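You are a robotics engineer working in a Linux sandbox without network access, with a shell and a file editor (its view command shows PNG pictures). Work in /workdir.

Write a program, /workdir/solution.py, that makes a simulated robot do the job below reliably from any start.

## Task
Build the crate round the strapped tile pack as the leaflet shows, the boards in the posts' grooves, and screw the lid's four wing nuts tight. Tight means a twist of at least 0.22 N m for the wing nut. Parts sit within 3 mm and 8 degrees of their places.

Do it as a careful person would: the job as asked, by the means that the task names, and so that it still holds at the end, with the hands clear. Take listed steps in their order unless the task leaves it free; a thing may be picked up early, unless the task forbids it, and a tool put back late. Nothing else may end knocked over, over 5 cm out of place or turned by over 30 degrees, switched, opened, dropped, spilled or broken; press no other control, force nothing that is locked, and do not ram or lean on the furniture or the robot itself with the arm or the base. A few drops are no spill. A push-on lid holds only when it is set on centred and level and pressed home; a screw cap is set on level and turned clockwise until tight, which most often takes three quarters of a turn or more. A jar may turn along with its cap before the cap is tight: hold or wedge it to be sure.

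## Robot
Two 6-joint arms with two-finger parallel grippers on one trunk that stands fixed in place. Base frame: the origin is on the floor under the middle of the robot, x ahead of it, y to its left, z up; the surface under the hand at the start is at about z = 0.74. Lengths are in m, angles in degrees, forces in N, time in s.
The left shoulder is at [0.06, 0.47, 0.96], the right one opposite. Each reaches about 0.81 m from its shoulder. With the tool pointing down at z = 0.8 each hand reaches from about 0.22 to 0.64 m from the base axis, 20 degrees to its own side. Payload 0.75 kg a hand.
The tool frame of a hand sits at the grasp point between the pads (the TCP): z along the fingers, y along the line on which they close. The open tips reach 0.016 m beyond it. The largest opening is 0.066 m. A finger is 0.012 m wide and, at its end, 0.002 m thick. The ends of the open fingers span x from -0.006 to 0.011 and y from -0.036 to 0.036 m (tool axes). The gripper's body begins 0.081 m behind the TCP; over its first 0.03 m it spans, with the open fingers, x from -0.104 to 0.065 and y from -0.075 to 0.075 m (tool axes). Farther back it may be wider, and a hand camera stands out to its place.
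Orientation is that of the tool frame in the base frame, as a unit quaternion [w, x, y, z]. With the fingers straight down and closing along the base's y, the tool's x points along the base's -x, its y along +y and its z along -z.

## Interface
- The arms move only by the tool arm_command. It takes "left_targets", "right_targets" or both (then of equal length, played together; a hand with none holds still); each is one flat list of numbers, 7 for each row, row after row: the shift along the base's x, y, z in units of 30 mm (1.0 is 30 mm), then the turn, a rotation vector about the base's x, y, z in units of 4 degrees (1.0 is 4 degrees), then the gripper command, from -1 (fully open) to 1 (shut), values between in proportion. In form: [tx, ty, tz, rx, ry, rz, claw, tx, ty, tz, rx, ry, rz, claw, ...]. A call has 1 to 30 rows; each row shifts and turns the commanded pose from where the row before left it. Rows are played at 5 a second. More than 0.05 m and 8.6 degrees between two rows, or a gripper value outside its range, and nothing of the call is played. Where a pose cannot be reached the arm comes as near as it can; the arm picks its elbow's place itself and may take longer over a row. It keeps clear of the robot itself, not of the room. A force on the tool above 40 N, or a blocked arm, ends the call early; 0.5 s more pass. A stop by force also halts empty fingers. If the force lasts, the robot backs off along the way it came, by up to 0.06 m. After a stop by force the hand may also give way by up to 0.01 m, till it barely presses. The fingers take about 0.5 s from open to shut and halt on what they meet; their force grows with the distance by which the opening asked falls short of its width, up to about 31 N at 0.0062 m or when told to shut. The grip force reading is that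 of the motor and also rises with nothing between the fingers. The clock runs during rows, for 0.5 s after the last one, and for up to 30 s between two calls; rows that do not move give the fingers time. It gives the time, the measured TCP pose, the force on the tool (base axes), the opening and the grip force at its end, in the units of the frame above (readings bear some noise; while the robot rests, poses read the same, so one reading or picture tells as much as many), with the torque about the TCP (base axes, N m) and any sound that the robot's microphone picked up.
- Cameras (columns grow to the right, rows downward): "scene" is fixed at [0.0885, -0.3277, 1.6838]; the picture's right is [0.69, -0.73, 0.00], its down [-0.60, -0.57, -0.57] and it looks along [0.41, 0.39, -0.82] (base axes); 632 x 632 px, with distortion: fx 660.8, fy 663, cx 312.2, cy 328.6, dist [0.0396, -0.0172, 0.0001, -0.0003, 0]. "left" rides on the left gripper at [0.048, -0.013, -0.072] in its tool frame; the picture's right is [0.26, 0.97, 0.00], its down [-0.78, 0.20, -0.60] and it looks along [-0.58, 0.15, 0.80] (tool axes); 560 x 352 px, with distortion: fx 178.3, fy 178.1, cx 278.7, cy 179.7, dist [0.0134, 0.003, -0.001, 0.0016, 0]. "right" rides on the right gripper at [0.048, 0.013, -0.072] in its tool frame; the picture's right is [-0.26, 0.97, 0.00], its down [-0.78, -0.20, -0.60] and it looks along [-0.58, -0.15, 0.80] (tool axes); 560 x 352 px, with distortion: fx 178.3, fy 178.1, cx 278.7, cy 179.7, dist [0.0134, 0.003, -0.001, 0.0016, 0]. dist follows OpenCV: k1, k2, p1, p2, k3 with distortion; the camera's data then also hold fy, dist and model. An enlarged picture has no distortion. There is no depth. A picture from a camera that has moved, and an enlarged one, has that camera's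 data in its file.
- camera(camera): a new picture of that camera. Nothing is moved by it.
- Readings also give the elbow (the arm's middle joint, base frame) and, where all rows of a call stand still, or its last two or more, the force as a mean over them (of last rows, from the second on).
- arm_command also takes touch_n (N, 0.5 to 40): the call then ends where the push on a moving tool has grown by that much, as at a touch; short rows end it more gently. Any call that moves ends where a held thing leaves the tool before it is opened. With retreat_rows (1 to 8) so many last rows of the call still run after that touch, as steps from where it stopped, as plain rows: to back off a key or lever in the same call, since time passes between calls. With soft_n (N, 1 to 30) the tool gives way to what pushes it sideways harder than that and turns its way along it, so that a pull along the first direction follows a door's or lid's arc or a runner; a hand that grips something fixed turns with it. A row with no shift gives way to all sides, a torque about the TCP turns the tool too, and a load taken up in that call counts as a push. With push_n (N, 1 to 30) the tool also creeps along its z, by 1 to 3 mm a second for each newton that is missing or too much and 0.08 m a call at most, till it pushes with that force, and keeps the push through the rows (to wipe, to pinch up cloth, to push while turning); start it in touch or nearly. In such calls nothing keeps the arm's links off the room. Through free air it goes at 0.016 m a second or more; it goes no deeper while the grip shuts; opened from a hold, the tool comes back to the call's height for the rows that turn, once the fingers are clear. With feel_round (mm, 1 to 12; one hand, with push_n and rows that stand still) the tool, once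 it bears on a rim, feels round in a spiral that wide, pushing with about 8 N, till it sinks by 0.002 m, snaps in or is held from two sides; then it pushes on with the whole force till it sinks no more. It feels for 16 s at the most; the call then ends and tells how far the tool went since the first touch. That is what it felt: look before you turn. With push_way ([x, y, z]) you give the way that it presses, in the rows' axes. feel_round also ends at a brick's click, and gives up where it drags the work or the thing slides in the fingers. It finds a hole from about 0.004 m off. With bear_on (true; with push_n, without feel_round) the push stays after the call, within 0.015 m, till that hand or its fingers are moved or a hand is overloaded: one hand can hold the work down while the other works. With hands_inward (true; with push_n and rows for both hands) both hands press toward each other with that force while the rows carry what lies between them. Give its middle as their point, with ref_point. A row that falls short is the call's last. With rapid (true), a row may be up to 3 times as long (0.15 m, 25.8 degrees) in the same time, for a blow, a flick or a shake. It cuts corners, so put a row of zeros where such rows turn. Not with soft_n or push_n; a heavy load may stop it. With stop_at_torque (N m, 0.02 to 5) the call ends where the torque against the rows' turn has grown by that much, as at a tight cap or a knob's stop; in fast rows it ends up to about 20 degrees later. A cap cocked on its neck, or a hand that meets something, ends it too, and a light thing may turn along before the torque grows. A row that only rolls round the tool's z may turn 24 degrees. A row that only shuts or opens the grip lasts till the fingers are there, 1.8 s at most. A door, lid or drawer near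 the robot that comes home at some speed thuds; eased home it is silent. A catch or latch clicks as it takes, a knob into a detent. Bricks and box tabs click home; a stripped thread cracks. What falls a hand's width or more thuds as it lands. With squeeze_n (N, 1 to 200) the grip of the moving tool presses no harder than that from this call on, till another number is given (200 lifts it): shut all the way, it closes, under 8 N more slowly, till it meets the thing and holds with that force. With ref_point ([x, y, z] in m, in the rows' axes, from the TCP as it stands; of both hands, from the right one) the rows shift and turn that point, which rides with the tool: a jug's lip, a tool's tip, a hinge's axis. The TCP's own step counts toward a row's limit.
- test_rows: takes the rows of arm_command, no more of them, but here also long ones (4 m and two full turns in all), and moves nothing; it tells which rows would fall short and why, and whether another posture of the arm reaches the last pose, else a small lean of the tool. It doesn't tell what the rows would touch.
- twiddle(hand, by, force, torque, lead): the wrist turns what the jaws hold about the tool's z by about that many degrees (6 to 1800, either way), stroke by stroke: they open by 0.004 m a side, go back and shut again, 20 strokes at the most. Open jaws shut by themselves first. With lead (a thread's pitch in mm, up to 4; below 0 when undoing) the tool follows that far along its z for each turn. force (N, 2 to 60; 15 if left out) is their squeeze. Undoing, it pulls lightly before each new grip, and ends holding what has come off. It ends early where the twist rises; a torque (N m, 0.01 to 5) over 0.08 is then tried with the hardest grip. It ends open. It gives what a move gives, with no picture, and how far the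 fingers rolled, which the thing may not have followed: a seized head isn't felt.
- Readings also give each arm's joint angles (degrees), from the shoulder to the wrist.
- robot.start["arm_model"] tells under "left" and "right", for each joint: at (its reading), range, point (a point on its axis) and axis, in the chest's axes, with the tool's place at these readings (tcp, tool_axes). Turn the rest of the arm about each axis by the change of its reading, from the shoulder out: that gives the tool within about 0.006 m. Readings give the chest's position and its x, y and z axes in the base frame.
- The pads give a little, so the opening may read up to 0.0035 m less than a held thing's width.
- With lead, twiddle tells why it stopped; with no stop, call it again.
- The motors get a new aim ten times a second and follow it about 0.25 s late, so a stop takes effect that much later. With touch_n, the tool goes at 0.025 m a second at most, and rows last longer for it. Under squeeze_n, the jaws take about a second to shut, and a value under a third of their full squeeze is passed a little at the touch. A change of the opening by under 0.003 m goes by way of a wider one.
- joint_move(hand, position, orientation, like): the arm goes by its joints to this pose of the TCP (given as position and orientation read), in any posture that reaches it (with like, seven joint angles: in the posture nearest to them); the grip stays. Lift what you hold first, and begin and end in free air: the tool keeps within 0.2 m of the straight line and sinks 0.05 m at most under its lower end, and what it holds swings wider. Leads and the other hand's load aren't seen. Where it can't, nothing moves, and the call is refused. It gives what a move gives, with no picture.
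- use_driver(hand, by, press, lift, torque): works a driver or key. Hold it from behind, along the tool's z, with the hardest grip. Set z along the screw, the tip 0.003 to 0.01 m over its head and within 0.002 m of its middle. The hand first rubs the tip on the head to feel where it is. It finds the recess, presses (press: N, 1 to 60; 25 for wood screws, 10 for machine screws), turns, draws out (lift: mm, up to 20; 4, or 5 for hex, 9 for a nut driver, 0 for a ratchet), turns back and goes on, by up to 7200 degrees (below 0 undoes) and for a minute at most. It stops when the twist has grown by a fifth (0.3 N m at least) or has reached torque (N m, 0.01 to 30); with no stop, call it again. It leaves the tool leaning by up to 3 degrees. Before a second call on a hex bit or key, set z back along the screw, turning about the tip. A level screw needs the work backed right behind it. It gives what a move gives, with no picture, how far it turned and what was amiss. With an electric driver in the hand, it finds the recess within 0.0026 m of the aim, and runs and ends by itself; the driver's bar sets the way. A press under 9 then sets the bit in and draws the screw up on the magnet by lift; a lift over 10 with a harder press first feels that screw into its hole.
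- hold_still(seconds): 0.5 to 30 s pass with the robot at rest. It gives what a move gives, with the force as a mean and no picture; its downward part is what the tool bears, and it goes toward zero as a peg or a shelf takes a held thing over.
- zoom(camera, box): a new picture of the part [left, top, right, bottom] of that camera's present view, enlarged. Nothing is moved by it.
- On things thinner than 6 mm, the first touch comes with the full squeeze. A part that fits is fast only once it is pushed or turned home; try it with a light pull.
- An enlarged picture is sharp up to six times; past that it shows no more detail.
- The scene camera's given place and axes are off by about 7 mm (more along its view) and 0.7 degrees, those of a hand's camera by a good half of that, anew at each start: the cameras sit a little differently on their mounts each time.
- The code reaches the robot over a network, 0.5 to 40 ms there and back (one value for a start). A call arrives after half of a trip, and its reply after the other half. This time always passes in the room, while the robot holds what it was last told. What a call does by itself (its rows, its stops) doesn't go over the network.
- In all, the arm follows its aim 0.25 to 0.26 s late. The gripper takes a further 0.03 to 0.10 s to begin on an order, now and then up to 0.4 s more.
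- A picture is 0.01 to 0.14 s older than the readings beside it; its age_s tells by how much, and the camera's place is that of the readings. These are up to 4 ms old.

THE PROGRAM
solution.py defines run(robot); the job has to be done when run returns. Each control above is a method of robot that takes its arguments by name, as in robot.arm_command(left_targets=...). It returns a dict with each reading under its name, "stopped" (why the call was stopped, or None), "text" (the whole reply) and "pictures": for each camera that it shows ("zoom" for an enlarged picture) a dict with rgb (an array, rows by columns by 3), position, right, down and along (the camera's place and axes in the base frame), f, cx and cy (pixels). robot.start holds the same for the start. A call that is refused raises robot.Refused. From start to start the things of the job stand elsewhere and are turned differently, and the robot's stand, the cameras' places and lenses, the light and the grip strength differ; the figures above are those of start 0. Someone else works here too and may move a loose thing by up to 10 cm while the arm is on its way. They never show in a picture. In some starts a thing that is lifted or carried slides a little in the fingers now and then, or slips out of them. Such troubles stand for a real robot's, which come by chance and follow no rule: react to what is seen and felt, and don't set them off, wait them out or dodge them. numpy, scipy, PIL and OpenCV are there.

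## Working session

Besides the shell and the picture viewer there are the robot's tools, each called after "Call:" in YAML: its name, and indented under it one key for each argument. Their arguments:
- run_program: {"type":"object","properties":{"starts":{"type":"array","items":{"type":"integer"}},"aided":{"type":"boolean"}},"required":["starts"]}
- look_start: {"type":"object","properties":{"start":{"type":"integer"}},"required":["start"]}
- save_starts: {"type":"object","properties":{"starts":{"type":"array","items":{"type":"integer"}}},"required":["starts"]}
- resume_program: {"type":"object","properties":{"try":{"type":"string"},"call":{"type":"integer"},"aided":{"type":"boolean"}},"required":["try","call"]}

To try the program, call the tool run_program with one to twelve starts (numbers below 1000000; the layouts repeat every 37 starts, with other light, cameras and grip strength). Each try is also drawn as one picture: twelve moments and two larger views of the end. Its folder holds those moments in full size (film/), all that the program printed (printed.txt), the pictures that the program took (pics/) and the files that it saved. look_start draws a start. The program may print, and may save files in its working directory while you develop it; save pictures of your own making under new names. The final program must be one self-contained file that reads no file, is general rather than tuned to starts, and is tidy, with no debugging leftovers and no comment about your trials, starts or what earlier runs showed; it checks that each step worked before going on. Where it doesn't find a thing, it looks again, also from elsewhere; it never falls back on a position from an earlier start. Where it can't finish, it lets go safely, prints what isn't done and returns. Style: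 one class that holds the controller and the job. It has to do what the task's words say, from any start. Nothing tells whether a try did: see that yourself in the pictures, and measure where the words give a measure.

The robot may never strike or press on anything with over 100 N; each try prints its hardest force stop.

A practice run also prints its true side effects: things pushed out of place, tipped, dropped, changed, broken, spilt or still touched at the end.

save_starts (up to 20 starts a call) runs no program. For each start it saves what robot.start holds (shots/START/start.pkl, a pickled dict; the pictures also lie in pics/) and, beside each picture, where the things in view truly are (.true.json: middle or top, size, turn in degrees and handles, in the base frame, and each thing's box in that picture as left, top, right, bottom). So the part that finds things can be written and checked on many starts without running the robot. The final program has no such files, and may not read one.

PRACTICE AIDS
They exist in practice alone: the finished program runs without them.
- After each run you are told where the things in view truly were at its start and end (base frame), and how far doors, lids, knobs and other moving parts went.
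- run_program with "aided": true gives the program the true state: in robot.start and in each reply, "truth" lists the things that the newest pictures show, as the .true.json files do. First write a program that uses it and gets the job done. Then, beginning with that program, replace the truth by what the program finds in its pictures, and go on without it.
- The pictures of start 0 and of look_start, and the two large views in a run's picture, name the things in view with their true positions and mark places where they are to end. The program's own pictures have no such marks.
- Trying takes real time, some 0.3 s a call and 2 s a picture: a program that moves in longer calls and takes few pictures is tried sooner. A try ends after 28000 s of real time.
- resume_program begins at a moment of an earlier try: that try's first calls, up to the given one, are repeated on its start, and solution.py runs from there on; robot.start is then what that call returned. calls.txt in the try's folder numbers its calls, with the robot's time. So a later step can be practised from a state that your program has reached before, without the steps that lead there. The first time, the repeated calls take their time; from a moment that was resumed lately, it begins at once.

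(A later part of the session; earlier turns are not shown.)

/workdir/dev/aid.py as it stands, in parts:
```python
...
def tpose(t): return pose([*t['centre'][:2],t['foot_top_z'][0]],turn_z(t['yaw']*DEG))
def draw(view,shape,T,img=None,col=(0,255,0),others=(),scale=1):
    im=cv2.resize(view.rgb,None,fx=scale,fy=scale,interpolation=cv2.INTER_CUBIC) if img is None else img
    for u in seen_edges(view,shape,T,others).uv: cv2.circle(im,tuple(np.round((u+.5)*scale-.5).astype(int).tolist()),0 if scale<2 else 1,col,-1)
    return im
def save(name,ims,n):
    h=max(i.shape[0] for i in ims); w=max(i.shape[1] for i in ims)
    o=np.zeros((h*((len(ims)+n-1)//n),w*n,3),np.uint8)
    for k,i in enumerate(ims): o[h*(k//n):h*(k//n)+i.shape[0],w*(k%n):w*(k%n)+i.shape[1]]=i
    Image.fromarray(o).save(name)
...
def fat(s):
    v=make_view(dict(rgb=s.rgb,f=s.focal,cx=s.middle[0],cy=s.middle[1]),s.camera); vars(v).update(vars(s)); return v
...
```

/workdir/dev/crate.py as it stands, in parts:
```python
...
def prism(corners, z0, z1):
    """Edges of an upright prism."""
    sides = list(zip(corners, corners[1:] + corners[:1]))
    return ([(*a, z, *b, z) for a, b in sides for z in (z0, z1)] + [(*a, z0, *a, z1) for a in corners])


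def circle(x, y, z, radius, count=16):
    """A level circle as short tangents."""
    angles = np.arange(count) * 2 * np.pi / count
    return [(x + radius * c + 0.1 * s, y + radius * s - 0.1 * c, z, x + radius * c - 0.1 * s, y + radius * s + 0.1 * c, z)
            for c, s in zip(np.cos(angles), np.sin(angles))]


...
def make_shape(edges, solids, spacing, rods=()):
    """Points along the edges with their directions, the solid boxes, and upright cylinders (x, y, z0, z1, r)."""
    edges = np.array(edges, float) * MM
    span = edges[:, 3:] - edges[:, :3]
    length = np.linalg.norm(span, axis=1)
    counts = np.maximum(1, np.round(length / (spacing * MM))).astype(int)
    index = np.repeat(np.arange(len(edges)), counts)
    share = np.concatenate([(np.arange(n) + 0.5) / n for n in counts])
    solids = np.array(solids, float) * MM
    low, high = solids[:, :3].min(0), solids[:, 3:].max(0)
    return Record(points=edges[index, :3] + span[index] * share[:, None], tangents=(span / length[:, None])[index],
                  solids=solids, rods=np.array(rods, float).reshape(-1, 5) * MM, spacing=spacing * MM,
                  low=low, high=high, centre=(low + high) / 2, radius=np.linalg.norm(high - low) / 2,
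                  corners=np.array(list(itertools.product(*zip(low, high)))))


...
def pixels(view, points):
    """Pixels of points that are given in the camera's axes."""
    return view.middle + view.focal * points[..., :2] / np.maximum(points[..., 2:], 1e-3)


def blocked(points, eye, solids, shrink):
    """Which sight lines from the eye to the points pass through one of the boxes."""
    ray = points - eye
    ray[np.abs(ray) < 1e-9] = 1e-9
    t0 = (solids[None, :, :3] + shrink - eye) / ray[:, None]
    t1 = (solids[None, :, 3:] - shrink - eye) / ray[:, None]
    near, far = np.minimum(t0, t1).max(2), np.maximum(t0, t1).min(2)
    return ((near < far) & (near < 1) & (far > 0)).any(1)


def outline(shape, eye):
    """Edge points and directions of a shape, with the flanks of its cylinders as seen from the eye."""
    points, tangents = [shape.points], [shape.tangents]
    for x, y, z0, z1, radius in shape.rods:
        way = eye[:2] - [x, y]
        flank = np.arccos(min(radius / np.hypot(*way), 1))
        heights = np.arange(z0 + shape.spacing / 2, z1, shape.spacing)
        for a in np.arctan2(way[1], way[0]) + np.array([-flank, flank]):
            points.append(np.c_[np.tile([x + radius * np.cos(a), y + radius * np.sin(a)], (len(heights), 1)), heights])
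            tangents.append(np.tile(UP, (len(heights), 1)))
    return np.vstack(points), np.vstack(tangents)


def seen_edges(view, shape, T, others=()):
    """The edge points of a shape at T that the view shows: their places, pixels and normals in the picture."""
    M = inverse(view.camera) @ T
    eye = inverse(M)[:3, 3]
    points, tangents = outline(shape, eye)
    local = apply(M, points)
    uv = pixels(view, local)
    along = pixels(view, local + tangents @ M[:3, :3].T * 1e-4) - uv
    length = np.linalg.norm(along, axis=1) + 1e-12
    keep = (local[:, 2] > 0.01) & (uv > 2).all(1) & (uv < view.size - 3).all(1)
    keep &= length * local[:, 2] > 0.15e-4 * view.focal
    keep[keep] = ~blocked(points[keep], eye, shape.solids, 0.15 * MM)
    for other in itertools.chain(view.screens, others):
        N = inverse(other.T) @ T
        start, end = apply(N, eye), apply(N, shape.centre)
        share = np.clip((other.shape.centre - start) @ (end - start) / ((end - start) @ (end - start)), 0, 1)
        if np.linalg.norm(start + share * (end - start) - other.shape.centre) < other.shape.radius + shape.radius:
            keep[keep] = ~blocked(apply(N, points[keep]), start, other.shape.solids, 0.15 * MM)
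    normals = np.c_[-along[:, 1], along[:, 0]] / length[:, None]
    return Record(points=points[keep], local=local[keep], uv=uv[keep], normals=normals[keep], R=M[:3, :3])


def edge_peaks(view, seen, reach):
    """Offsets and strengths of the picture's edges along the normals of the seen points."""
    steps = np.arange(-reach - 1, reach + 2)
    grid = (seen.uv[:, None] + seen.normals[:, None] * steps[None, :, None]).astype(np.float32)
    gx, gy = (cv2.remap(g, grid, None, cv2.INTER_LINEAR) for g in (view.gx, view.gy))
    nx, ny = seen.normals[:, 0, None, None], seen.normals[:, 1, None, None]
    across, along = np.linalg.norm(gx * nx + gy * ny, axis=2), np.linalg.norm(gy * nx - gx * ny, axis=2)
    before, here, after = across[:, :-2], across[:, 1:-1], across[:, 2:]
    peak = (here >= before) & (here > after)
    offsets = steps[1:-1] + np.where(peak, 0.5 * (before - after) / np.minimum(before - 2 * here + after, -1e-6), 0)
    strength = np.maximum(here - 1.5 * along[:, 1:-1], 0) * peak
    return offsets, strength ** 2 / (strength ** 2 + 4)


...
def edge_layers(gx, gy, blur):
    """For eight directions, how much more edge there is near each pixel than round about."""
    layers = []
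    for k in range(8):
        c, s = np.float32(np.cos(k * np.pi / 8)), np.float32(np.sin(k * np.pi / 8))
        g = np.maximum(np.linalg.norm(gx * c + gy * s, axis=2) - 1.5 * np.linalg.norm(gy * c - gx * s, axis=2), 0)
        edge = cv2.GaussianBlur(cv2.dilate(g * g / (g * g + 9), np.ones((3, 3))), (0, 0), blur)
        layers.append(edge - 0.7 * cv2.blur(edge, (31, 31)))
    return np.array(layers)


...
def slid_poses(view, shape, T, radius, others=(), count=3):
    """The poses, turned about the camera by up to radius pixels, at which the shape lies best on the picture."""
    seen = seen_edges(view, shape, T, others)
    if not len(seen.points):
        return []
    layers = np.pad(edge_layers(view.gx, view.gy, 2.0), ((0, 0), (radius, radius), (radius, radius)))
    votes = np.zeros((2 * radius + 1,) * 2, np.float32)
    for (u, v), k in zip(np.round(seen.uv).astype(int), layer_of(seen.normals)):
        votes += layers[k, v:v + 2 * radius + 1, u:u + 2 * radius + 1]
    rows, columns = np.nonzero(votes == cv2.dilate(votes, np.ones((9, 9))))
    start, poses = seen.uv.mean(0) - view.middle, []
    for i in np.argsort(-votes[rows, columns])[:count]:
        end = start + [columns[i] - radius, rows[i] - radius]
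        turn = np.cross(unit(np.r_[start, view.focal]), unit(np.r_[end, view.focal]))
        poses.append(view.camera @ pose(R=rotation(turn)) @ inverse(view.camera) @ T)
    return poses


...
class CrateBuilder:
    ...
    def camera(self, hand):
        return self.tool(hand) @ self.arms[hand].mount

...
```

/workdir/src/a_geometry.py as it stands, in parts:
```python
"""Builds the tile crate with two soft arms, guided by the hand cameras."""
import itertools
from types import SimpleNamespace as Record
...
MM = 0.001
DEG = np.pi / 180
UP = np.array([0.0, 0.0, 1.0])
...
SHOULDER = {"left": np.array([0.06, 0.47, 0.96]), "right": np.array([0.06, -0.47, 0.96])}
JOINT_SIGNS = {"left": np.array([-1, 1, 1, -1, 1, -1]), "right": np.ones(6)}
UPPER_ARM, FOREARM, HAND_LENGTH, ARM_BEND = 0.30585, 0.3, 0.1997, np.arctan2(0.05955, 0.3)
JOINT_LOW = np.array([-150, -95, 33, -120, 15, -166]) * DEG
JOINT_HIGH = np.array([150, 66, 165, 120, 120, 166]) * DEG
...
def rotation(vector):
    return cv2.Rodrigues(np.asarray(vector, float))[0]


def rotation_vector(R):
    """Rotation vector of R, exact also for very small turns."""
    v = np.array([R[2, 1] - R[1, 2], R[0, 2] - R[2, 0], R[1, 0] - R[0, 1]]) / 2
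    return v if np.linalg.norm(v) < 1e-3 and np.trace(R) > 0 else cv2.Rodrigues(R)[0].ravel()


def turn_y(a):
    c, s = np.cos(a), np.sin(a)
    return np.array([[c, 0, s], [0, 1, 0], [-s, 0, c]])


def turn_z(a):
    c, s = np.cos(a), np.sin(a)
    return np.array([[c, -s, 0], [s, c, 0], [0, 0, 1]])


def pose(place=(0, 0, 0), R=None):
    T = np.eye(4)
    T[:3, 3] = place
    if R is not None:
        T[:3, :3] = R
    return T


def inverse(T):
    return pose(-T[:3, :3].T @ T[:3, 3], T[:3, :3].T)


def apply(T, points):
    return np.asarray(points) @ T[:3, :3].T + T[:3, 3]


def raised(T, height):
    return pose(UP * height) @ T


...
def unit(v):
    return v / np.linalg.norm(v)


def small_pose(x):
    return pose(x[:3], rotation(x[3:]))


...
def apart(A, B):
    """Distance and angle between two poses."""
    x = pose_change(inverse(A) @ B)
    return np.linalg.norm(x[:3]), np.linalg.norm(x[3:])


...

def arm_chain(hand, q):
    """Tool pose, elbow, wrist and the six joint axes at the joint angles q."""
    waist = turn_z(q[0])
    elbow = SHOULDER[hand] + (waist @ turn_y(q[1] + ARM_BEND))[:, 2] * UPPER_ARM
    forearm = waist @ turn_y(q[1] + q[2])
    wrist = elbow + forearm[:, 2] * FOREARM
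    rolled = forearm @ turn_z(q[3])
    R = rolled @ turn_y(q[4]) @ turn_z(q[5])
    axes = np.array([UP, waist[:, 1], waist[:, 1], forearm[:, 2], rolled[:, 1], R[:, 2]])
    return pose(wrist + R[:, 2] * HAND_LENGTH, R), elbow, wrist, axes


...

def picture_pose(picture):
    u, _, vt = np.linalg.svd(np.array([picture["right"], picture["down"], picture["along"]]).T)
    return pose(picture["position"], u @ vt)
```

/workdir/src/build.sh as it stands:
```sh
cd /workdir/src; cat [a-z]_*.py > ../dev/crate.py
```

View /workdir/dev/a.png

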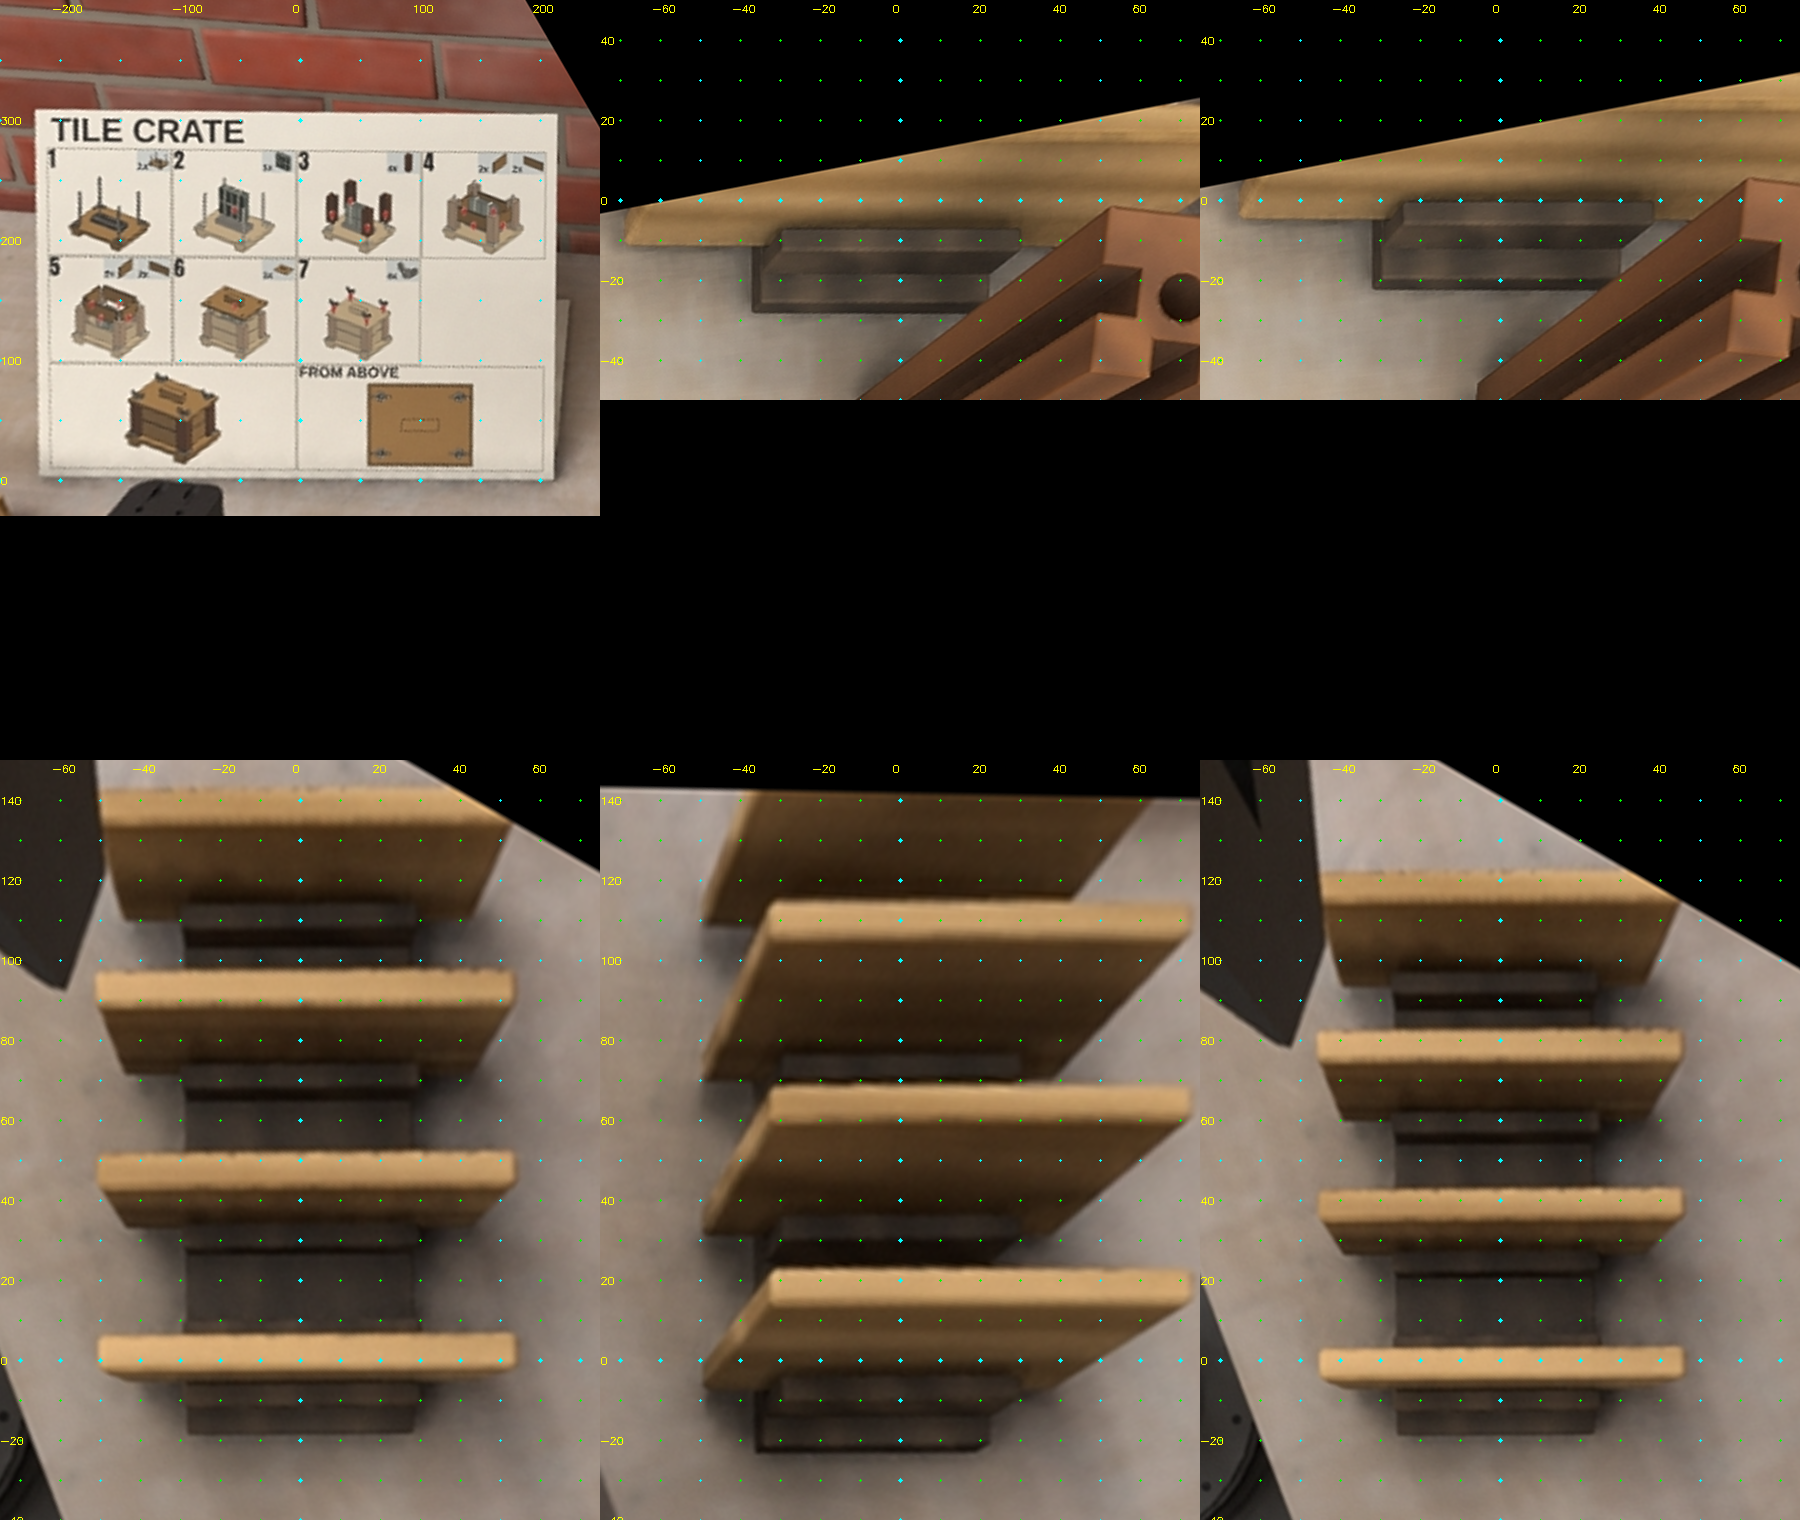

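```bash
cd /workdir/src; python - <<'EOF'
s=open('a_geometry.py').read()
a=s.index('def arm_chain'); b=s.index('def picture_pose')
s=s[:a]+'''def arm_chain(stand, q):
    """Tool pose, elbow, wrist and the six joint axes of the arm whose shoulder has the pose stand."""
    waist = stand[:3, :3] @ turn_z(q[0])
    elbow = stand[:3, 3] + (waist @ turn_y(q[1] + ARM_BEND))[:, 2] * UPPER_ARM
    forearm = waist @ turn_y(q[1] + q[2])
    wrist = elbow + forearm[:, 2] * FOREARM
    rolled = forearm @ turn_z(q[3])
    R = rolled @ turn_y(q[4]) @ turn_z(q[5])
    axes = np.array([waist[:, 2], waist[:, 1], waist[:, 1], forearm[:, 2], rolled[:, 1], R[:, 2]])
    return pose(wrist + R[:, 2] * HAND_LENGTH, R), elbow, wrist, axes


def tool_at(stand, q):
    return arm_chain(stand, q)[0]


def joints_for(stand, T):
    """Elbow-up joint angles for the tool pose T; the arm is stretched toward a pose that is too far."""
    T = inverse(stand) @ T
    wrist = T[:3, 3] - HAND_LENGTH * T[:3, 2]
    d = min(max(np.linalg.norm(wrist), 0.02), UPPER_ARM + FOREARM - 1e-6)
    lean = np.arctan2(np.hypot(wrist[0], wrist[1]), wrist[2])
    waist = np.arctan2(wrist[1], wrist[0])
    shoulder = lean - np.arccos((UPPER_ARM ** 2 + d * d - FOREARM ** 2) / (2 * UPPER_ARM * d)) - ARM_BEND
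    pitch = lean + np.arccos((FOREARM ** 2 + d * d - UPPER_ARM ** 2) / (2 * FOREARM * d))
    M = (turn_z(waist) @ turn_y(pitch)).T @ T[:3, :3]
    return np.array([waist, shoulder, pitch - shoulder, np.arctan2(M[1, 2], M[0, 2]),
                     np.arctan2(np.hypot(M[0, 2], M[1, 2]), M[2, 2]), np.arctan2(M[2, 1], -M[2, 0])])


def within_reach(q):
    return bool(((q > JOINT_LOW) & (q < JOINT_HIGH)).all())


def sag_and_play(q):
    """How far each joint hangs behind its aim by weight, and how far friction lets it stop to either side of that."""
    T, elbow, wrist, _ = arm_chain(pose(), q)
    at_elbow, at_wrist, at_tool = np.array([elbow, wrist, T[:3, 3]]) @ turn_z(q[0])[:, 0]
    sag = [0, -2.5 * at_wrist - 0.6 * (at_tool - at_wrist), -1.3 * (at_wrist - at_elbow) - 0.5 * (at_tool - at_wrist), 0, 0, 0]
    return np.array(sag) * DEG, np.array([0.14, 0.6 + abs(at_wrist), 0.4, 0.14, 0.28, 0.13]) * DEG


def reading_pose(reply, hand):
    w, *v = reply[hand + "_orientation"]
    return pose(reply[hand + "_position"], rotation(unit(np.array(v)) * 2 * np.arctan2(np.linalg.norm(v), w)))


def reading_joints(reply, hand):
    """Joint angles that agree best with both the angles and the tool pose of a reply."""
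    q = np.delete(reply[hand + "_joint angles"], 2) * DEG * JOINT_SIGNS[hand]
    (T, elbow, wrist, axes), read = arm_chain(pose(SHOULDER[hand]), q), reading_pose(reply, hand)
    levers = T[:3, 3] - np.array([SHOULDER[hand]] * 2 + [elbow] + [wrist] * 3)
    slopes = np.vstack([10 * np.cross(axes, levers).T, axes.T, np.eye(6)])
    errors = np.r_[10 * (read - T)[:3, 3], rotation_vector(read[:3, :3] @ T[:3, :3].T), np.zeros(6)]
    return q + np.linalg.lstsq(slopes, errors, rcond=None)[0]


'''+s[b:]
open('a_geometry.py','w').write(s)
EOF
cat > b_shapes.py <<'EOF'


# ---------------------------------------------------------------- shapes of the parts (given in mm)

def rectangle(x0, x1, y0, y1):
    return [(x0, y0), (x1, y0), (x1, y1), (x0, y1)]


def prism(corners, z0, z1):
    """Edges of an upright prism."""
    sides = list(zip(corners, corners[1:] + corners[:1]))
    return [(*a, z, *b, z) for a, b in sides for z in (z0, z1)] + [(*a, z0, *a, z1) for a in corners]


def circle(x, y, z, radius, count=16):
    """A level circle as short tangents."""
    angles = np.arange(count) * 2 * np.pi / count
    return [(x + radius * c + 0.1 * s, y + radius * s - 0.1 * c, z, x + radius * c - 0.1 * s, y + radius * s + 0.1 * c, z)
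            for c, s in zip(np.cos(angles), np.sin(angles))]


def solid(x0, x1, y0, y1, z0, z1):
    return min(x0, x1), min(y0, y1), min(z0, z1), max(x0, x1), max(y0, y1), max(z0, z1)


def box_corners(low, high):
    return np.array(list(itertools.product(*zip(low, high))))


def measured(points, tangents, solids, rods):
    low, high = solids[:, :3].min(0), solids[:, 3:].max(0)
    return Record(points=points, tangents=tangents, solids=solids, rods=rods, low=low, high=high,
                  centre=(low + high) / 2, radius=np.linalg.norm(high - low) / 2, corners=box_corners(low, high))


def make_shape(edges, solids, spacing, rods=()):
    """Points along the edges with their directions, the solid boxes, and upright cylinders (x, y, z0, z1, r)."""
    edges = np.array(edges, float) * MM
    span = edges[:, 3:] - edges[:, :3]
    length = np.linalg.norm(span, axis=1)
    counts = np.maximum(1, np.round(length / (spacing * MM))).astype(int)
    index = np.repeat(np.arange(len(edges)), counts)
    share = np.concatenate([(np.arange(n) + 0.5) / n for n in counts])
    return measured(edges[index, :3] + span[index] * share[:, None], (span / length[:, None])[index],
                    np.array(solids, float) * MM, np.array(rods, float).reshape(-1, 5) * MM)


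def joined(things):
    """One shape from things that stand square to each other; the first one gives the rods."""
    boxes = [apply(thing.T, thing.shape.solids.reshape(-1, 2, 3)) for thing in things]
    return measured(np.vstack([apply(thing.T, thing.shape.points) for thing in things]),
                    np.vstack([thing.shape.tangents @ thing.T[:3, :3].T for thing in things]),
                    np.vstack([np.c_[box.min(1), box.max(1)] for box in boxes]), things[0].shape.rods)


def base_shape():
    edges = (prism(rectangle(-100, 100, -80, 80), 16.5, 27.9) + prism(rectangle(-58.5, 58.5, -21, 21), 28, 43.8)
             + prism(rectangle(-50.7, 50.7, -13.1, 13.1), 28, 43.8))
    solids, rods = [solid(-100, 100, -80, 80, 16.5, 27.9)], []
    for a in (-1, 1):
        edges += prism(rectangle(a * 59.6, a * 92.3, -79.8, 79.8), 0, 16.5)
        solids += [solid(a * 59.6, a * 92.3, -79.8, 79.8, 0, 16.5), solid(-58.5, 58.5, a * 13.1, a * 21, 27, 43.8),
                   solid(a * 50.7, a * 58.5, -21, 21, 27, 43.8)]
        for b in (-1, 1):
            x, y = 75 * a, 55 * b
            bracket = [(-8, 15.7), (15.7, 15.7), (15.7, -8), (18.4, -8), (18.4, 18.4), (-8, 18.4)]
            edges += prism([(x + a * u, y + b * v) for u, v in bracket], 28, 35.5) + circle(x, y, 151, 3, 8)
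            solids += [solid(x - 2.6, x + 2.6, y - 2.6, y + 2.6, 28, 150.9),
                       solid(x - 8 * a, x + 18.4 * a, y + 15.7 * b, y + 18.4 * b, 27, 35.5),
                       solid(x + 15.7 * a, x + 18.4 * a, y - 8 * b, y + 18.4 * b, 27, 35.5)]
            rods.append((x, y, 28, 149, 3.7))
    return make_shape(edges, solids, 3, rods)


def post_shape():
    """The grooves are in the +x and +y faces."""
    corners = [(-15, -15), (15, -15), (15, -4.6), (8, -4.6), (8, 4.6), (15, 4.6),
               (15, 15), (4.6, 15), (4.6, 8), (-4.6, 8), (-4.6, 15), (-15, 15)]
    edges = prism(corners, 0, 104) + circle(0, 0, 104, 4.5) + circle(0, 0, 0, 4.5)
    return make_shape(edges, [solid(-15, 8, -15, 8, 0, 104), solid(-15, 15, -15, -4.6, 0, 104),
                              solid(-15, -4.6, -15, 15, 0, 104), solid(4.6, 15, 4.6, 15, 0, 104)], 2.5)


def board_shape(length):
    x = length / 2 - 0.2
    return make_shape(prism(rectangle(-x, x, -3.9, 3.9), 0.2, 51.8), [solid(-x, x, -3.9, 3.9, 0.2, 51.8)], 2)


def rack_shape():
    """The stretch of a rack that holds one board."""
    solids = [solid(-30, 30, -20, 20, 0, 8), solid(-30, 30, -10.6, -4.6, 0, 22), solid(-30, 30, 4.6, 10.6, 0, 22)]
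    return make_shape(prism(rectangle(-30, 30, -20, 20), 0, 8), solids, 4)


def pack_shape():
    edges = prism(rectangle(-49.3, 49.3, -11.7, 11.7), 0, 99.7)
    for x in (-30, -22, 22, 30):
        edges += [(x, -12, 100, x, 12, 100), (x, -12, 0, x, -12, 100), (x, 12, 0, x, 12, 100)]
    return make_shape(edges, [solid(-49.3, 49.3, -11.7, 11.7, 0, 99.7)], 3)


def lid_shape():
    edges = prism(rectangle(-94.8, 94.8, -74.8, 74.8), 0.2, 7.9) + prism(rectangle(-34.5, 34.5, -10.8, 10.8), 8, 31.7)
    for x, y in itertools.product((-75, 75), (-55, 55)):
        edges += circle(x, y, 8, 4.9)
    return make_shape(edges, [solid(-94.8, 94.8, -74.8, 74.8, 0.2, 7.9), solid(-34.5, 34.5, -10.8, 10.8, 7, 31.7)], 3)


def nut_shape():
    """The wings stand out along x."""
    edges, solids = circle(0, 0, 8.5, 4.25, 20) + circle(0, 0, 8.5, 8.9, 28), [solid(-6.3, 6.3, -6.3, 6.3, 0, 8.4)]
    wing = [(6.3, 8.5), (12.5, 19.7), (17, 19.7), (19, 16), (19, 10)]
    for a in (-1, 1):
        edges += [(a * x0, y, z0, a * x1, y, z1) for (x0, z0), (x1, z1) in zip(wing, wing[1:]) for y in (-2.1, 2.1)]
        edges += [(a * 19, -2.1, 16, a * 19, 2.1, 16)]
        solids += [solid(a * 6.4, a * 12.5, -2.1, 2.1, 3, 9.5), solid(a * 12.5, a * 17, -2.1, 2.1, 7, 19.7),
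                   solid(a * 10, a * 19, -2.1, 2.1, 9, 15), solid(-3, 3, 0, a * 8.3, 0, 8.4)]
    return make_shape(edges, solids, 1.2)


def leaflet_shape():
    def on_face(y, up):
        return up * 0.52, y, up * 0.854

    edges = [(*on_face(-y, up), *on_face(y, up)) for y, up in ((214, 1), (206, 97), (206, 186), (206, 275), (214, 305))]
    edges += [(*on_face(y, 0), *on_face(y, 305)) for y in (-214, 214)]
    return make_shape(edges, [solid(up * 0.52 + 2, 316 - up * 0.52, -213, 213, 0, up * 0.854) for up in range(5, 301, 15)], 8)


@functools.lru_cache(maxsize=None)
def gripper_shape(opening):
    """The gripper in the tool's axes, with the fingers that many mm apart."""
    profile = [(16, -3, 8, 2), (8, -6, 9, 6), (0, -9, 10, 10), (-10, -14, 12.5, 15), (-20, -19, 15, 20),
               (-30, -24, 18, 25), (-42, -31, 27, 28), (-56, -31, 27, 28), (-73, -25, 19, 28)]
    levels = np.r_[np.arange(16, -32, -4), -37, -44, -56, -73]
    x0, x1, thick = (np.interp(-levels, [-row[0] for row in profile], [row[k] for row in profile]) for k in (1, 2, 3))
    solids = [solid(x0[k], x1[k], side * opening / 2, side * (opening / 2 + thick[k]), levels[k], levels[k - 1])
              for k in range(1, len(levels)) for side in (-1, 1)]
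    edges = [edge for box in solids for edge in prism(rectangle(box[0], box[3], box[1], box[4]), box[2], box[5])[1:8:2]]
    body = [solid(-26, 18, -75, 75, -100, -73), solid(15, 66, -25, 25, -95, -73), solid(-43, 20, -32, 32, -230, -100),
            solid(-116, -40, -28, 28, -140, -97)]
    for x0, y0, z0, x1, y1, z1 in body:
        edges += prism(rectangle(x0, x1, y0, y1), z0, z1) + [(x, y0, z1, x, y1, z1) for x in np.arange(x0 + 11, x1, 11)]
    return make_shape(edges, solids + body, 7)


SHAPES = {"base": base_shape(), "pack": pack_shape(), "post": post_shape(), "long board": board_shape(132),
          "short board": board_shape(92), "lid": lid_shape(), "nut": nut_shape(), "rack": rack_shape(),
          "leaflet": leaflet_shape()}
EOF
sed -i 's/^import itertools/import functools\nimport itertools/' a_geometry.py
cat > c_vision.py <<'EOF'


# ---------------------------------------------------------------- fitting shapes to pictures

def make_view(picture, camera, screens=(), doubt=None):
    """An undistorted picture with its gradients, the camera's pose and its doubt, and the things that hide parts of it."""
    lab = cv2.cvtColor(picture["rgb"].astype(np.float32) / 255, cv2.COLOR_RGB2Lab)
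    gx, gy = gradients(lab)
    return Record(rgb=picture["rgb"], lab=lab, gx=gx, gy=gy, camera=camera, doubt=doubt, screens=list(screens),
                  focal=picture["f"], middle=np.array([picture["cx"], picture["cy"]]), size=np.array(lab.shape[1::-1]))


def gradients(lab):
    smooth = cv2.GaussianBlur(lab, (0, 0), 0.6)
    return cv2.Sobel(smooth, -1, 1, 0, scale=1 / 8), cv2.Sobel(smooth, -1, 0, 1, scale=1 / 8)


def pixels(view, points):
    """Pixels of points that are given in the camera's axes."""
    return view.middle + view.focal * points[..., :2] / np.maximum(points[..., 2:], 1e-3)


def blocked(points, eye, solids, shrink):
    """Which sight lines from the eye to the points pass through one of the boxes."""
    ray = points - eye
    ray[np.abs(ray) < 1e-9] = 1e-9
    t0 = (solids[None, :, :3] + shrink - eye) / ray[:, None]
    t1 = (solids[None, :, 3:] - shrink - eye) / ray[:, None]
    near, far = np.minimum(t0, t1).max(2), np.maximum(t0, t1).min(2)
    return ((near < far) & (near < 1) & (near > 0)).any(1)


def outline(shape, eye):
    """Edge points and directions of a shape, with the flanks of its cylinders as seen from the eye."""
    points, tangents = [shape.points], [shape.tangents]
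    for x, y, z0, z1, radius in shape.rods:
        way = eye[:2] - [x, y]
        flank = np.arccos(min(radius / np.hypot(*way), 1))
        heights = np.arange(z1 - MM, z0, -2.5 * MM)
        for a in np.arctan2(way[1], way[0]) + np.array([-flank, flank]):
            points.append(np.c_[np.tile([x + radius * np.cos(a), y + radius * np.sin(a)], (len(heights), 1)), heights])
            tangents.append(np.tile(UP, (len(heights), 1)))
    return np.vstack(points), np.vstack(tangents)


def seen_edges(view, shape, T, others=()):
    """The edge points of a shape at T that the view shows: their places, pixels and normals in the picture."""
    M = inverse(view.camera) @ T
    eye = inverse(M)[:3, 3]
    points, tangents = outline(shape, eye)
    local = apply(M, points)
    uv = pixels(view, local)
    along = pixels(view, local + tangents @ M[:3, :3].T * 1e-4) - uv
    length = np.linalg.norm(along, axis=1) + 1e-12
    keep = (local[:, 2] > 0.01) & (uv > 2).all(1) & (uv < view.size - 3).all(1)
    keep &= length * local[:, 2] > 0.15e-4 * view.focal
    keep[keep] = ~blocked(points[keep], eye, shape.solids, 0.15 * MM)
    for other in itertools.chain(view.screens, others):
        N = inverse(other.T) @ T
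        start, end = apply(N, eye), apply(N, shape.centre)
        share = np.clip((other.shape.centre - start) @ (end - start) / ((end - start) @ (end - start)), 0, 1)
        if np.linalg.norm(start + share * (end - start) - other.shape.centre) < other.shape.radius + shape.radius:
            keep[keep] = ~blocked(apply(N, points[keep]), start, other.shape.solids, 0.0)
    normals = np.c_[-along[:, 1], along[:, 0]] / length[:, None]
    return Record(points=points[keep], local=local[keep], uv=uv[keep], normals=normals[keep], R=M[:3, :3])


def edge_peaks(view, seen, reach):
    """Offsets and strengths of the picture's edges along the normals of the seen points."""
    steps = np.arange(-reach - 1, reach + 2)
    grid = (seen.uv[:, None] + seen.normals[:, None] * steps[None, :, None]).astype(np.float32)
    gx, gy = (cv2.remap(g, grid, None, cv2.INTER_LINEAR) for g in (view.gx, view.gy))
    nx, ny = seen.normals[:, 0, None, None], seen.normals[:, 1, None, None]
    across, along = np.linalg.norm(gx * nx + gy * ny, axis=2), np.linalg.norm(gy * nx - gx * ny, axis=2)
    before, here, after = across[:, :-2], across[:, 1:-1], across[:, 2:]
    peak = (here >= before) & (here > after)
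    offsets = steps[1:-1] + np.where(peak, 0.5 * (before - after) / np.minimum(before - 2 * here + after, -1e-6), 0)
    strength = np.maximum(here - 1.5 * along[:, 1:-1], 0) * peak
    return offsets, strength ** 2 / (strength ** 2 + 4)


def edge_matches(view, thing, others, reach):
    """The edges within reach of a thing's outline, and how the outline moves with the thing and with the camera."""
    seen = seen_edges(view, thing.shape, thing.T, others)
    if not len(seen.points):
        return None
    n, local = seen.normals, seen.local
    slope = np.c_[n, -(n * local[:, :2]).sum(1) / local[:, 2]] * view.focal / local[:, 2:]
    own, scale = slope @ seen.R, view.focal / np.median(local[:, 2])
    width = int(np.clip(np.ceil(reach * scale), 2, 40))
    offset, strength = edge_peaks(view, seen, width)
    return Record(by_thing=np.c_[own, np.cross(seen.points - thing.shape.centre, own)], offset=offset, strength=strength,
                  by_camera=-np.c_[slope, np.cross(local, slope)], width=width, blur=max(0.8, 0.25 * MM * scale))


def fit_things(views, things, reaches=(4, 2, 1, 0.6), others=()):
    """Moves things, and the cameras that are in doubt, until the things' edges lie on those of the views.

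    A thing's spread is how far it may lie from where it was: three shifts and three turns about its middle, in its own
    axes. Each fit has the pose, the share of its edge points that were found, their count and the information matrix.
    """
    fits = [Record(shape=thing.shape, T=thing.T) for thing in things]
    views = [Record(**vars(view)) for view in views]
    doubt = next((view.doubt for view in views if view.doubt is not None), np.ones(6))
    stiffness = 1 / np.concatenate([thing.spread for thing in things] + [doubt]) ** 2
    moved = np.zeros(len(stiffness))
    for reach in reaches:
        matches = []
        for view, (k, fit) in itertools.product(views, enumerate(fits)):
            match = edge_matches(view, fit, [*others, *fits[:k], *fits[k + 1:]], reach * MM)
            if match:
                match.thing, match.J = k, np.zeros((len(match.offset), len(moved)))
                match.J[:, 6 * k:6 * k + 6] = match.by_thing
                match.J[:, -6:] = match.by_camera * (view.doubt is not None)
                matches.append(match)
        x = np.zeros(len(moved))
        for narrowing in np.geomspace(0.6, 0.15, 6):
            information, pull = np.diag(stiffness), -stiffness * moved
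            for m in matches:
                sigma = max(0.5, m.width * narrowing)
                weight = m.strength * np.exp(-(m.offset - (m.J @ x)[:, None]) ** 2 / (2 * sigma ** 2))
                total = weight.sum(1)
                trust = total / (total + 0.3) / (4 * sigma ** 2)
                information += m.J.T @ (m.J * trust[:, None])
                pull += m.J.T @ (trust * (weight * m.offset).sum(1) / (total + 1e-9))
            x = np.linalg.solve(information, pull)
        moved += x
        for fit, step in zip(fits, x.reshape(-1, 6)):
            fit.T = fit.T @ pose(fit.shape.centre) @ small_pose(step) @ pose(-fit.shape.centre)
        for view in views:
            view.camera = view.camera @ small_pose(x[-6:] * (view.doubt is not None))
    for k, fit in enumerate(fits):
        found = [(m.strength * np.exp(-(m.offset - (m.J @ x)[:, None]) ** 2 / (2 * m.blur ** 2))).max(1)
                 for m in matches if m.thing == k]
        fit.count = sum(map(len, found))
        fit.score = sum(map(np.sum, found)) / max(fit.count, 1)
        fit.information, fit.views = information[6 * k:6 * k + 6, 6 * k:6 * k + 6], views
    return fits


def fit_shape(views, shape, T, spread, reaches=(4, 2, 1, 0.6), others=()):
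    return fit_things(views, [Record(shape=shape, T=T, spread=spread)], reaches, others)[0]


def spread_of(shift, height, tilt, yaw):
    """A spread from mm and degrees."""
    return np.array([shift * MM, shift * MM, height * MM, tilt * DEG, tilt * DEG, yaw * DEG])


def edge_layers(gx, gy, blur):
    """For eight directions, how much more edge there is near each pixel than round about."""
    layers, xx, xy, yy = [], (gx * gx).sum(2), (gx * gy).sum(2), (gy * gy).sum(2)
    for k in range(8):
        c, s = np.float32(np.cos(k * np.pi / 8)), np.float32(np.sin(k * np.pi / 8))
        across = np.clip(c * c * xx + 2 * c * s * xy + s * s * yy, 0, xx + yy)
        g = np.maximum(np.sqrt(across) - 1.5 * np.sqrt(xx + yy - across), 0)
        edge = cv2.GaussianBlur(cv2.dilate(g * g / (g * g + 9), np.ones((3, 3))), (0, 0), blur)
        layers.append(edge - 0.7 * cv2.blur(edge, (31, 31)))
    return np.array(layers)


def layer_of(normals):
    return np.round(np.arctan2(normals[:, 1], normals[:, 0]) / (np.pi / 8)).astype(int) % 8


def slid_poses(view, shape, T, radius, others=(), count=3):
    """The poses, turned about the camera by up to radius pixels, at which the shape lies best on the picture."""
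    seen = seen_edges(view, shape, T, others)
    if not len(seen.points):
        return []
    layers = np.pad(edge_layers(view.gx, view.gy, 2.0), ((0, 0), (radius, radius), (radius, radius)))
    votes = np.zeros((2 * radius + 1,) * 2, np.float32)
    for (u, v), k in zip(np.round(seen.uv).astype(int), layer_of(seen.normals)):
        votes += layers[k, v:v + 2 * radius + 1, u:u + 2 * radius + 1]
    rows, columns = np.nonzero(votes == cv2.dilate(votes, np.ones((9, 9))))
    start, poses = seen.uv.mean(0) - view.middle, []
    for i in np.argsort(-votes[rows, columns])[:count]:
        end = start + [columns[i] - radius, rows[i] - radius]
        turn = np.cross(unit(np.r_[start, view.focal]), unit(np.r_[end, view.focal]))
        poses.append(view.camera @ pose(R=rotation(turn)) @ inverse(view.camera) @ T)
    return poses
EOF
sh build.sh; cd ../dev; cat > data.py <<'EOF'
from aid import *
import glob
NAMES={'crate base':'base','strapped tile pack':'pack','grooved post':'post','long side board':'long board','short side board':'short board','crate lid':'lid','wing nut':'nut'}
def load(f):
    d=pickle.load(open(f,'rb'))
    for k in('survey','scene','close'):
        for v in d.get(k,[]):
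            v.doubt=None
            if hasattr(v,'hand'): v.screens=[Record(shape=gripper_shape(66),T=v.camera@inverse(d['arms'][v.hand].mount))]
        d[k]=[fat(v) for v in d.get(k,[])]
    true0=tpose([t for t in d['truth'] if t['name']=='crate base'][0]); fix=d['base']@inverse(true0)
    d['things']=[Record(kind=NAMES[t['name']],shape=SHAPES[NAMES[t['name']]],T=fix@tpose(t)) for t in d['truth']]
    d['racks']=[Record(kind='rack',shape=SHAPES['rack'],T=raised(t.T,-0.008)) for t in d['things'] if 'board' in t.kind]
    return d
FILES=sorted(glob.glob('/workdir/runs/01[34]_*/data.pkl'))
EOF
cat > v6.py <<'EOF'
from data import *
print(len(gripper_shape(66).points),len(gripper_shape(66).solids),{k:len(s.points) for k,s in SHAPES.items()})
st={}
for f in FILES:
    d=load(f); ims=[]
    for v in d['survey']+d['scene'][:1]:
        im=v.rgb.copy(); med=np.median(v.lab.reshape(-1,3)[v.lab.reshape(-1,3)[:,0]>35],0)
        st.setdefault('table',[]).append(np.r_[0,med,0,0])
        for t in d['things']:
            oth=[u for u in d['things']+d['racks'] if u is not t]
            if len(seen_edges(v,t.shape,t.T,oth).uv)<0.3*len(t.shape.points): continue
            r=fit_shape([v],t.shape,t.T,spread_of(6,1,.3,3),(8,4,2,1,0.6),oth); draw(v,t.shape,r.T,im,others=oth)
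            p={'base':[0,45,28],'pack':[12,0,100],'post':[-9,-9,104],'lid':[60,0,8],'nut':[0,0,8]}.get(t.kind,[20,0,52])
            uv=pixels(v,apply(inverse(v.camera)@r.T,np.array(p)*MM)).astype(int)
            if (uv>2).all() and (uv<v.size-2).all():
                c=cv2.blur(v.lab,(3,3))[uv[1],uv[0]]; st.setdefault(t.kind,[]).append(np.r_[r.score,c,np.hypot(*c[1:])/(c[0]+16),np.arctan2(c[2],c[1])/DEG])
        ims.append(im)
    if 'start36' in f: save('a.png',[cv2.resize(i,(350,350)) if i.shape[0]>400 else i for i in ims],3)
for k,a in st.items(): print(k,len(a)); print(np.percentile(a,[0,5,50,95,100],axis=0).T)
EOF
time python v6.py
```

```text
1052 34 {'base': 1872, 'pack': 592, 'post': 656, 'long board': 384, 'short board': 304, 'lid': 680, 'nut': 152, 'rack': 108, 'leaflet': 340}
table 90
[[ 0.    0.    0.    0.    0.  ]
 [41.64 46.67 55.33 65.48 73.93]
 [-0.83  0.04  3.44  4.93  6.09]
 [ 2.41  5.69  9.08 13.57 16.31]
 [ 0.    0.    0.    0.    0.  ]
 [ 0.    0.    0.    0.    0.  ]]
post 75
[[   0.02    0.1     0.62    0.82    0.87]
 [  15.17   17.94   37.59   55.25   71.48]
 [  -1.26    2.62   12.06   15.72   17.78]
 [  -2.3     6.79   18.7    27.21   28.34]
 [   0.02    0.12    0.44    0.51    0.56]
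 [-118.71   51.54   57.12   68.92   78.91]]
long board 122
[[  0.03   0.26   0.67   0.81   0.87]
 [  8.14  28.4   53.58  69.14  75.89]
 [  0.26   1.28   8.09  10.62  12.35]
 [ -0.69   4.98  28.86  33.76  35.91]
 [  0.01   0.14   0.43   0.49   0.5 ]
 [-56.65  62.87  73.62  79.37  87.06]]
short board 100
[[  0.     0.21   0.67   0.79   0.84]
 [  5.33  12.75  57.72  67.9   72.12]
 [ -0.9    0.95   6.63   9.54  10.22]
 [  0.45   1.68  27.39  31.47  33.05]
 [  0.02   0.06   0.38   0.45   0.54]
 [ 29.94  63.38  74.91  85.41 118.5 ]]
base 36
[[ 0.24  0.26  0.64  0.75  0.81]
 [ 9.04 15.32 50.37 59.79 60.32]
 [ 0.15  1.5   8.58  9.99 10.75]
 [ 1.27  4.92 27.41 31.85 33.3 ]
 [ 0.05  0.2   0.43  0.48  0.49]
 [51.39 68.41 73.13 82.73 87.35]]
lid 30
[[  0.09   0.31   0.71   0.82   0.84]
 [ 10.19  14.82  51.62  65.22  66.35]
 [ -0.67   0.44   8.34  10.02  10.48]
 [  1.23   1.74  27.04  31.46  32.17]
 [  0.04   0.06   0.4    0.46   0.47]
 [ 68.02  68.91  73.13  82.71 111.09]]
nut 26
[[   0.04    0.08    0.38    0.55    0.55]
 [   6.77    9.12   21.33   57.74   61.97]
 [  -0.93   -0.62    1.37    4.04    5.84]
 [  -2.88    0.8     2.42    9.73   10.86]
 [   0.04    0.04    0.08    0.17    0.19]
 [-103.54   29.83   61.51  104.85  130.97]]
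pack 17
[[   0.11    0.14    0.54    0.82    0.85]
 [  19.56   21.32   30.58   44.95   58.1 ]
 [ -11.35  -10.55   -7.12    3.56    5.34]
 [  -1.29    0.88    3.23    8.39   14.75]
 [   0.1     0.13    0.18    0.23    0.24]
 [-172.87  -12.43  146.75  169.39  170.07]]
real	0m15.847s
user	0m15.589s
sys	0m0.391s
```

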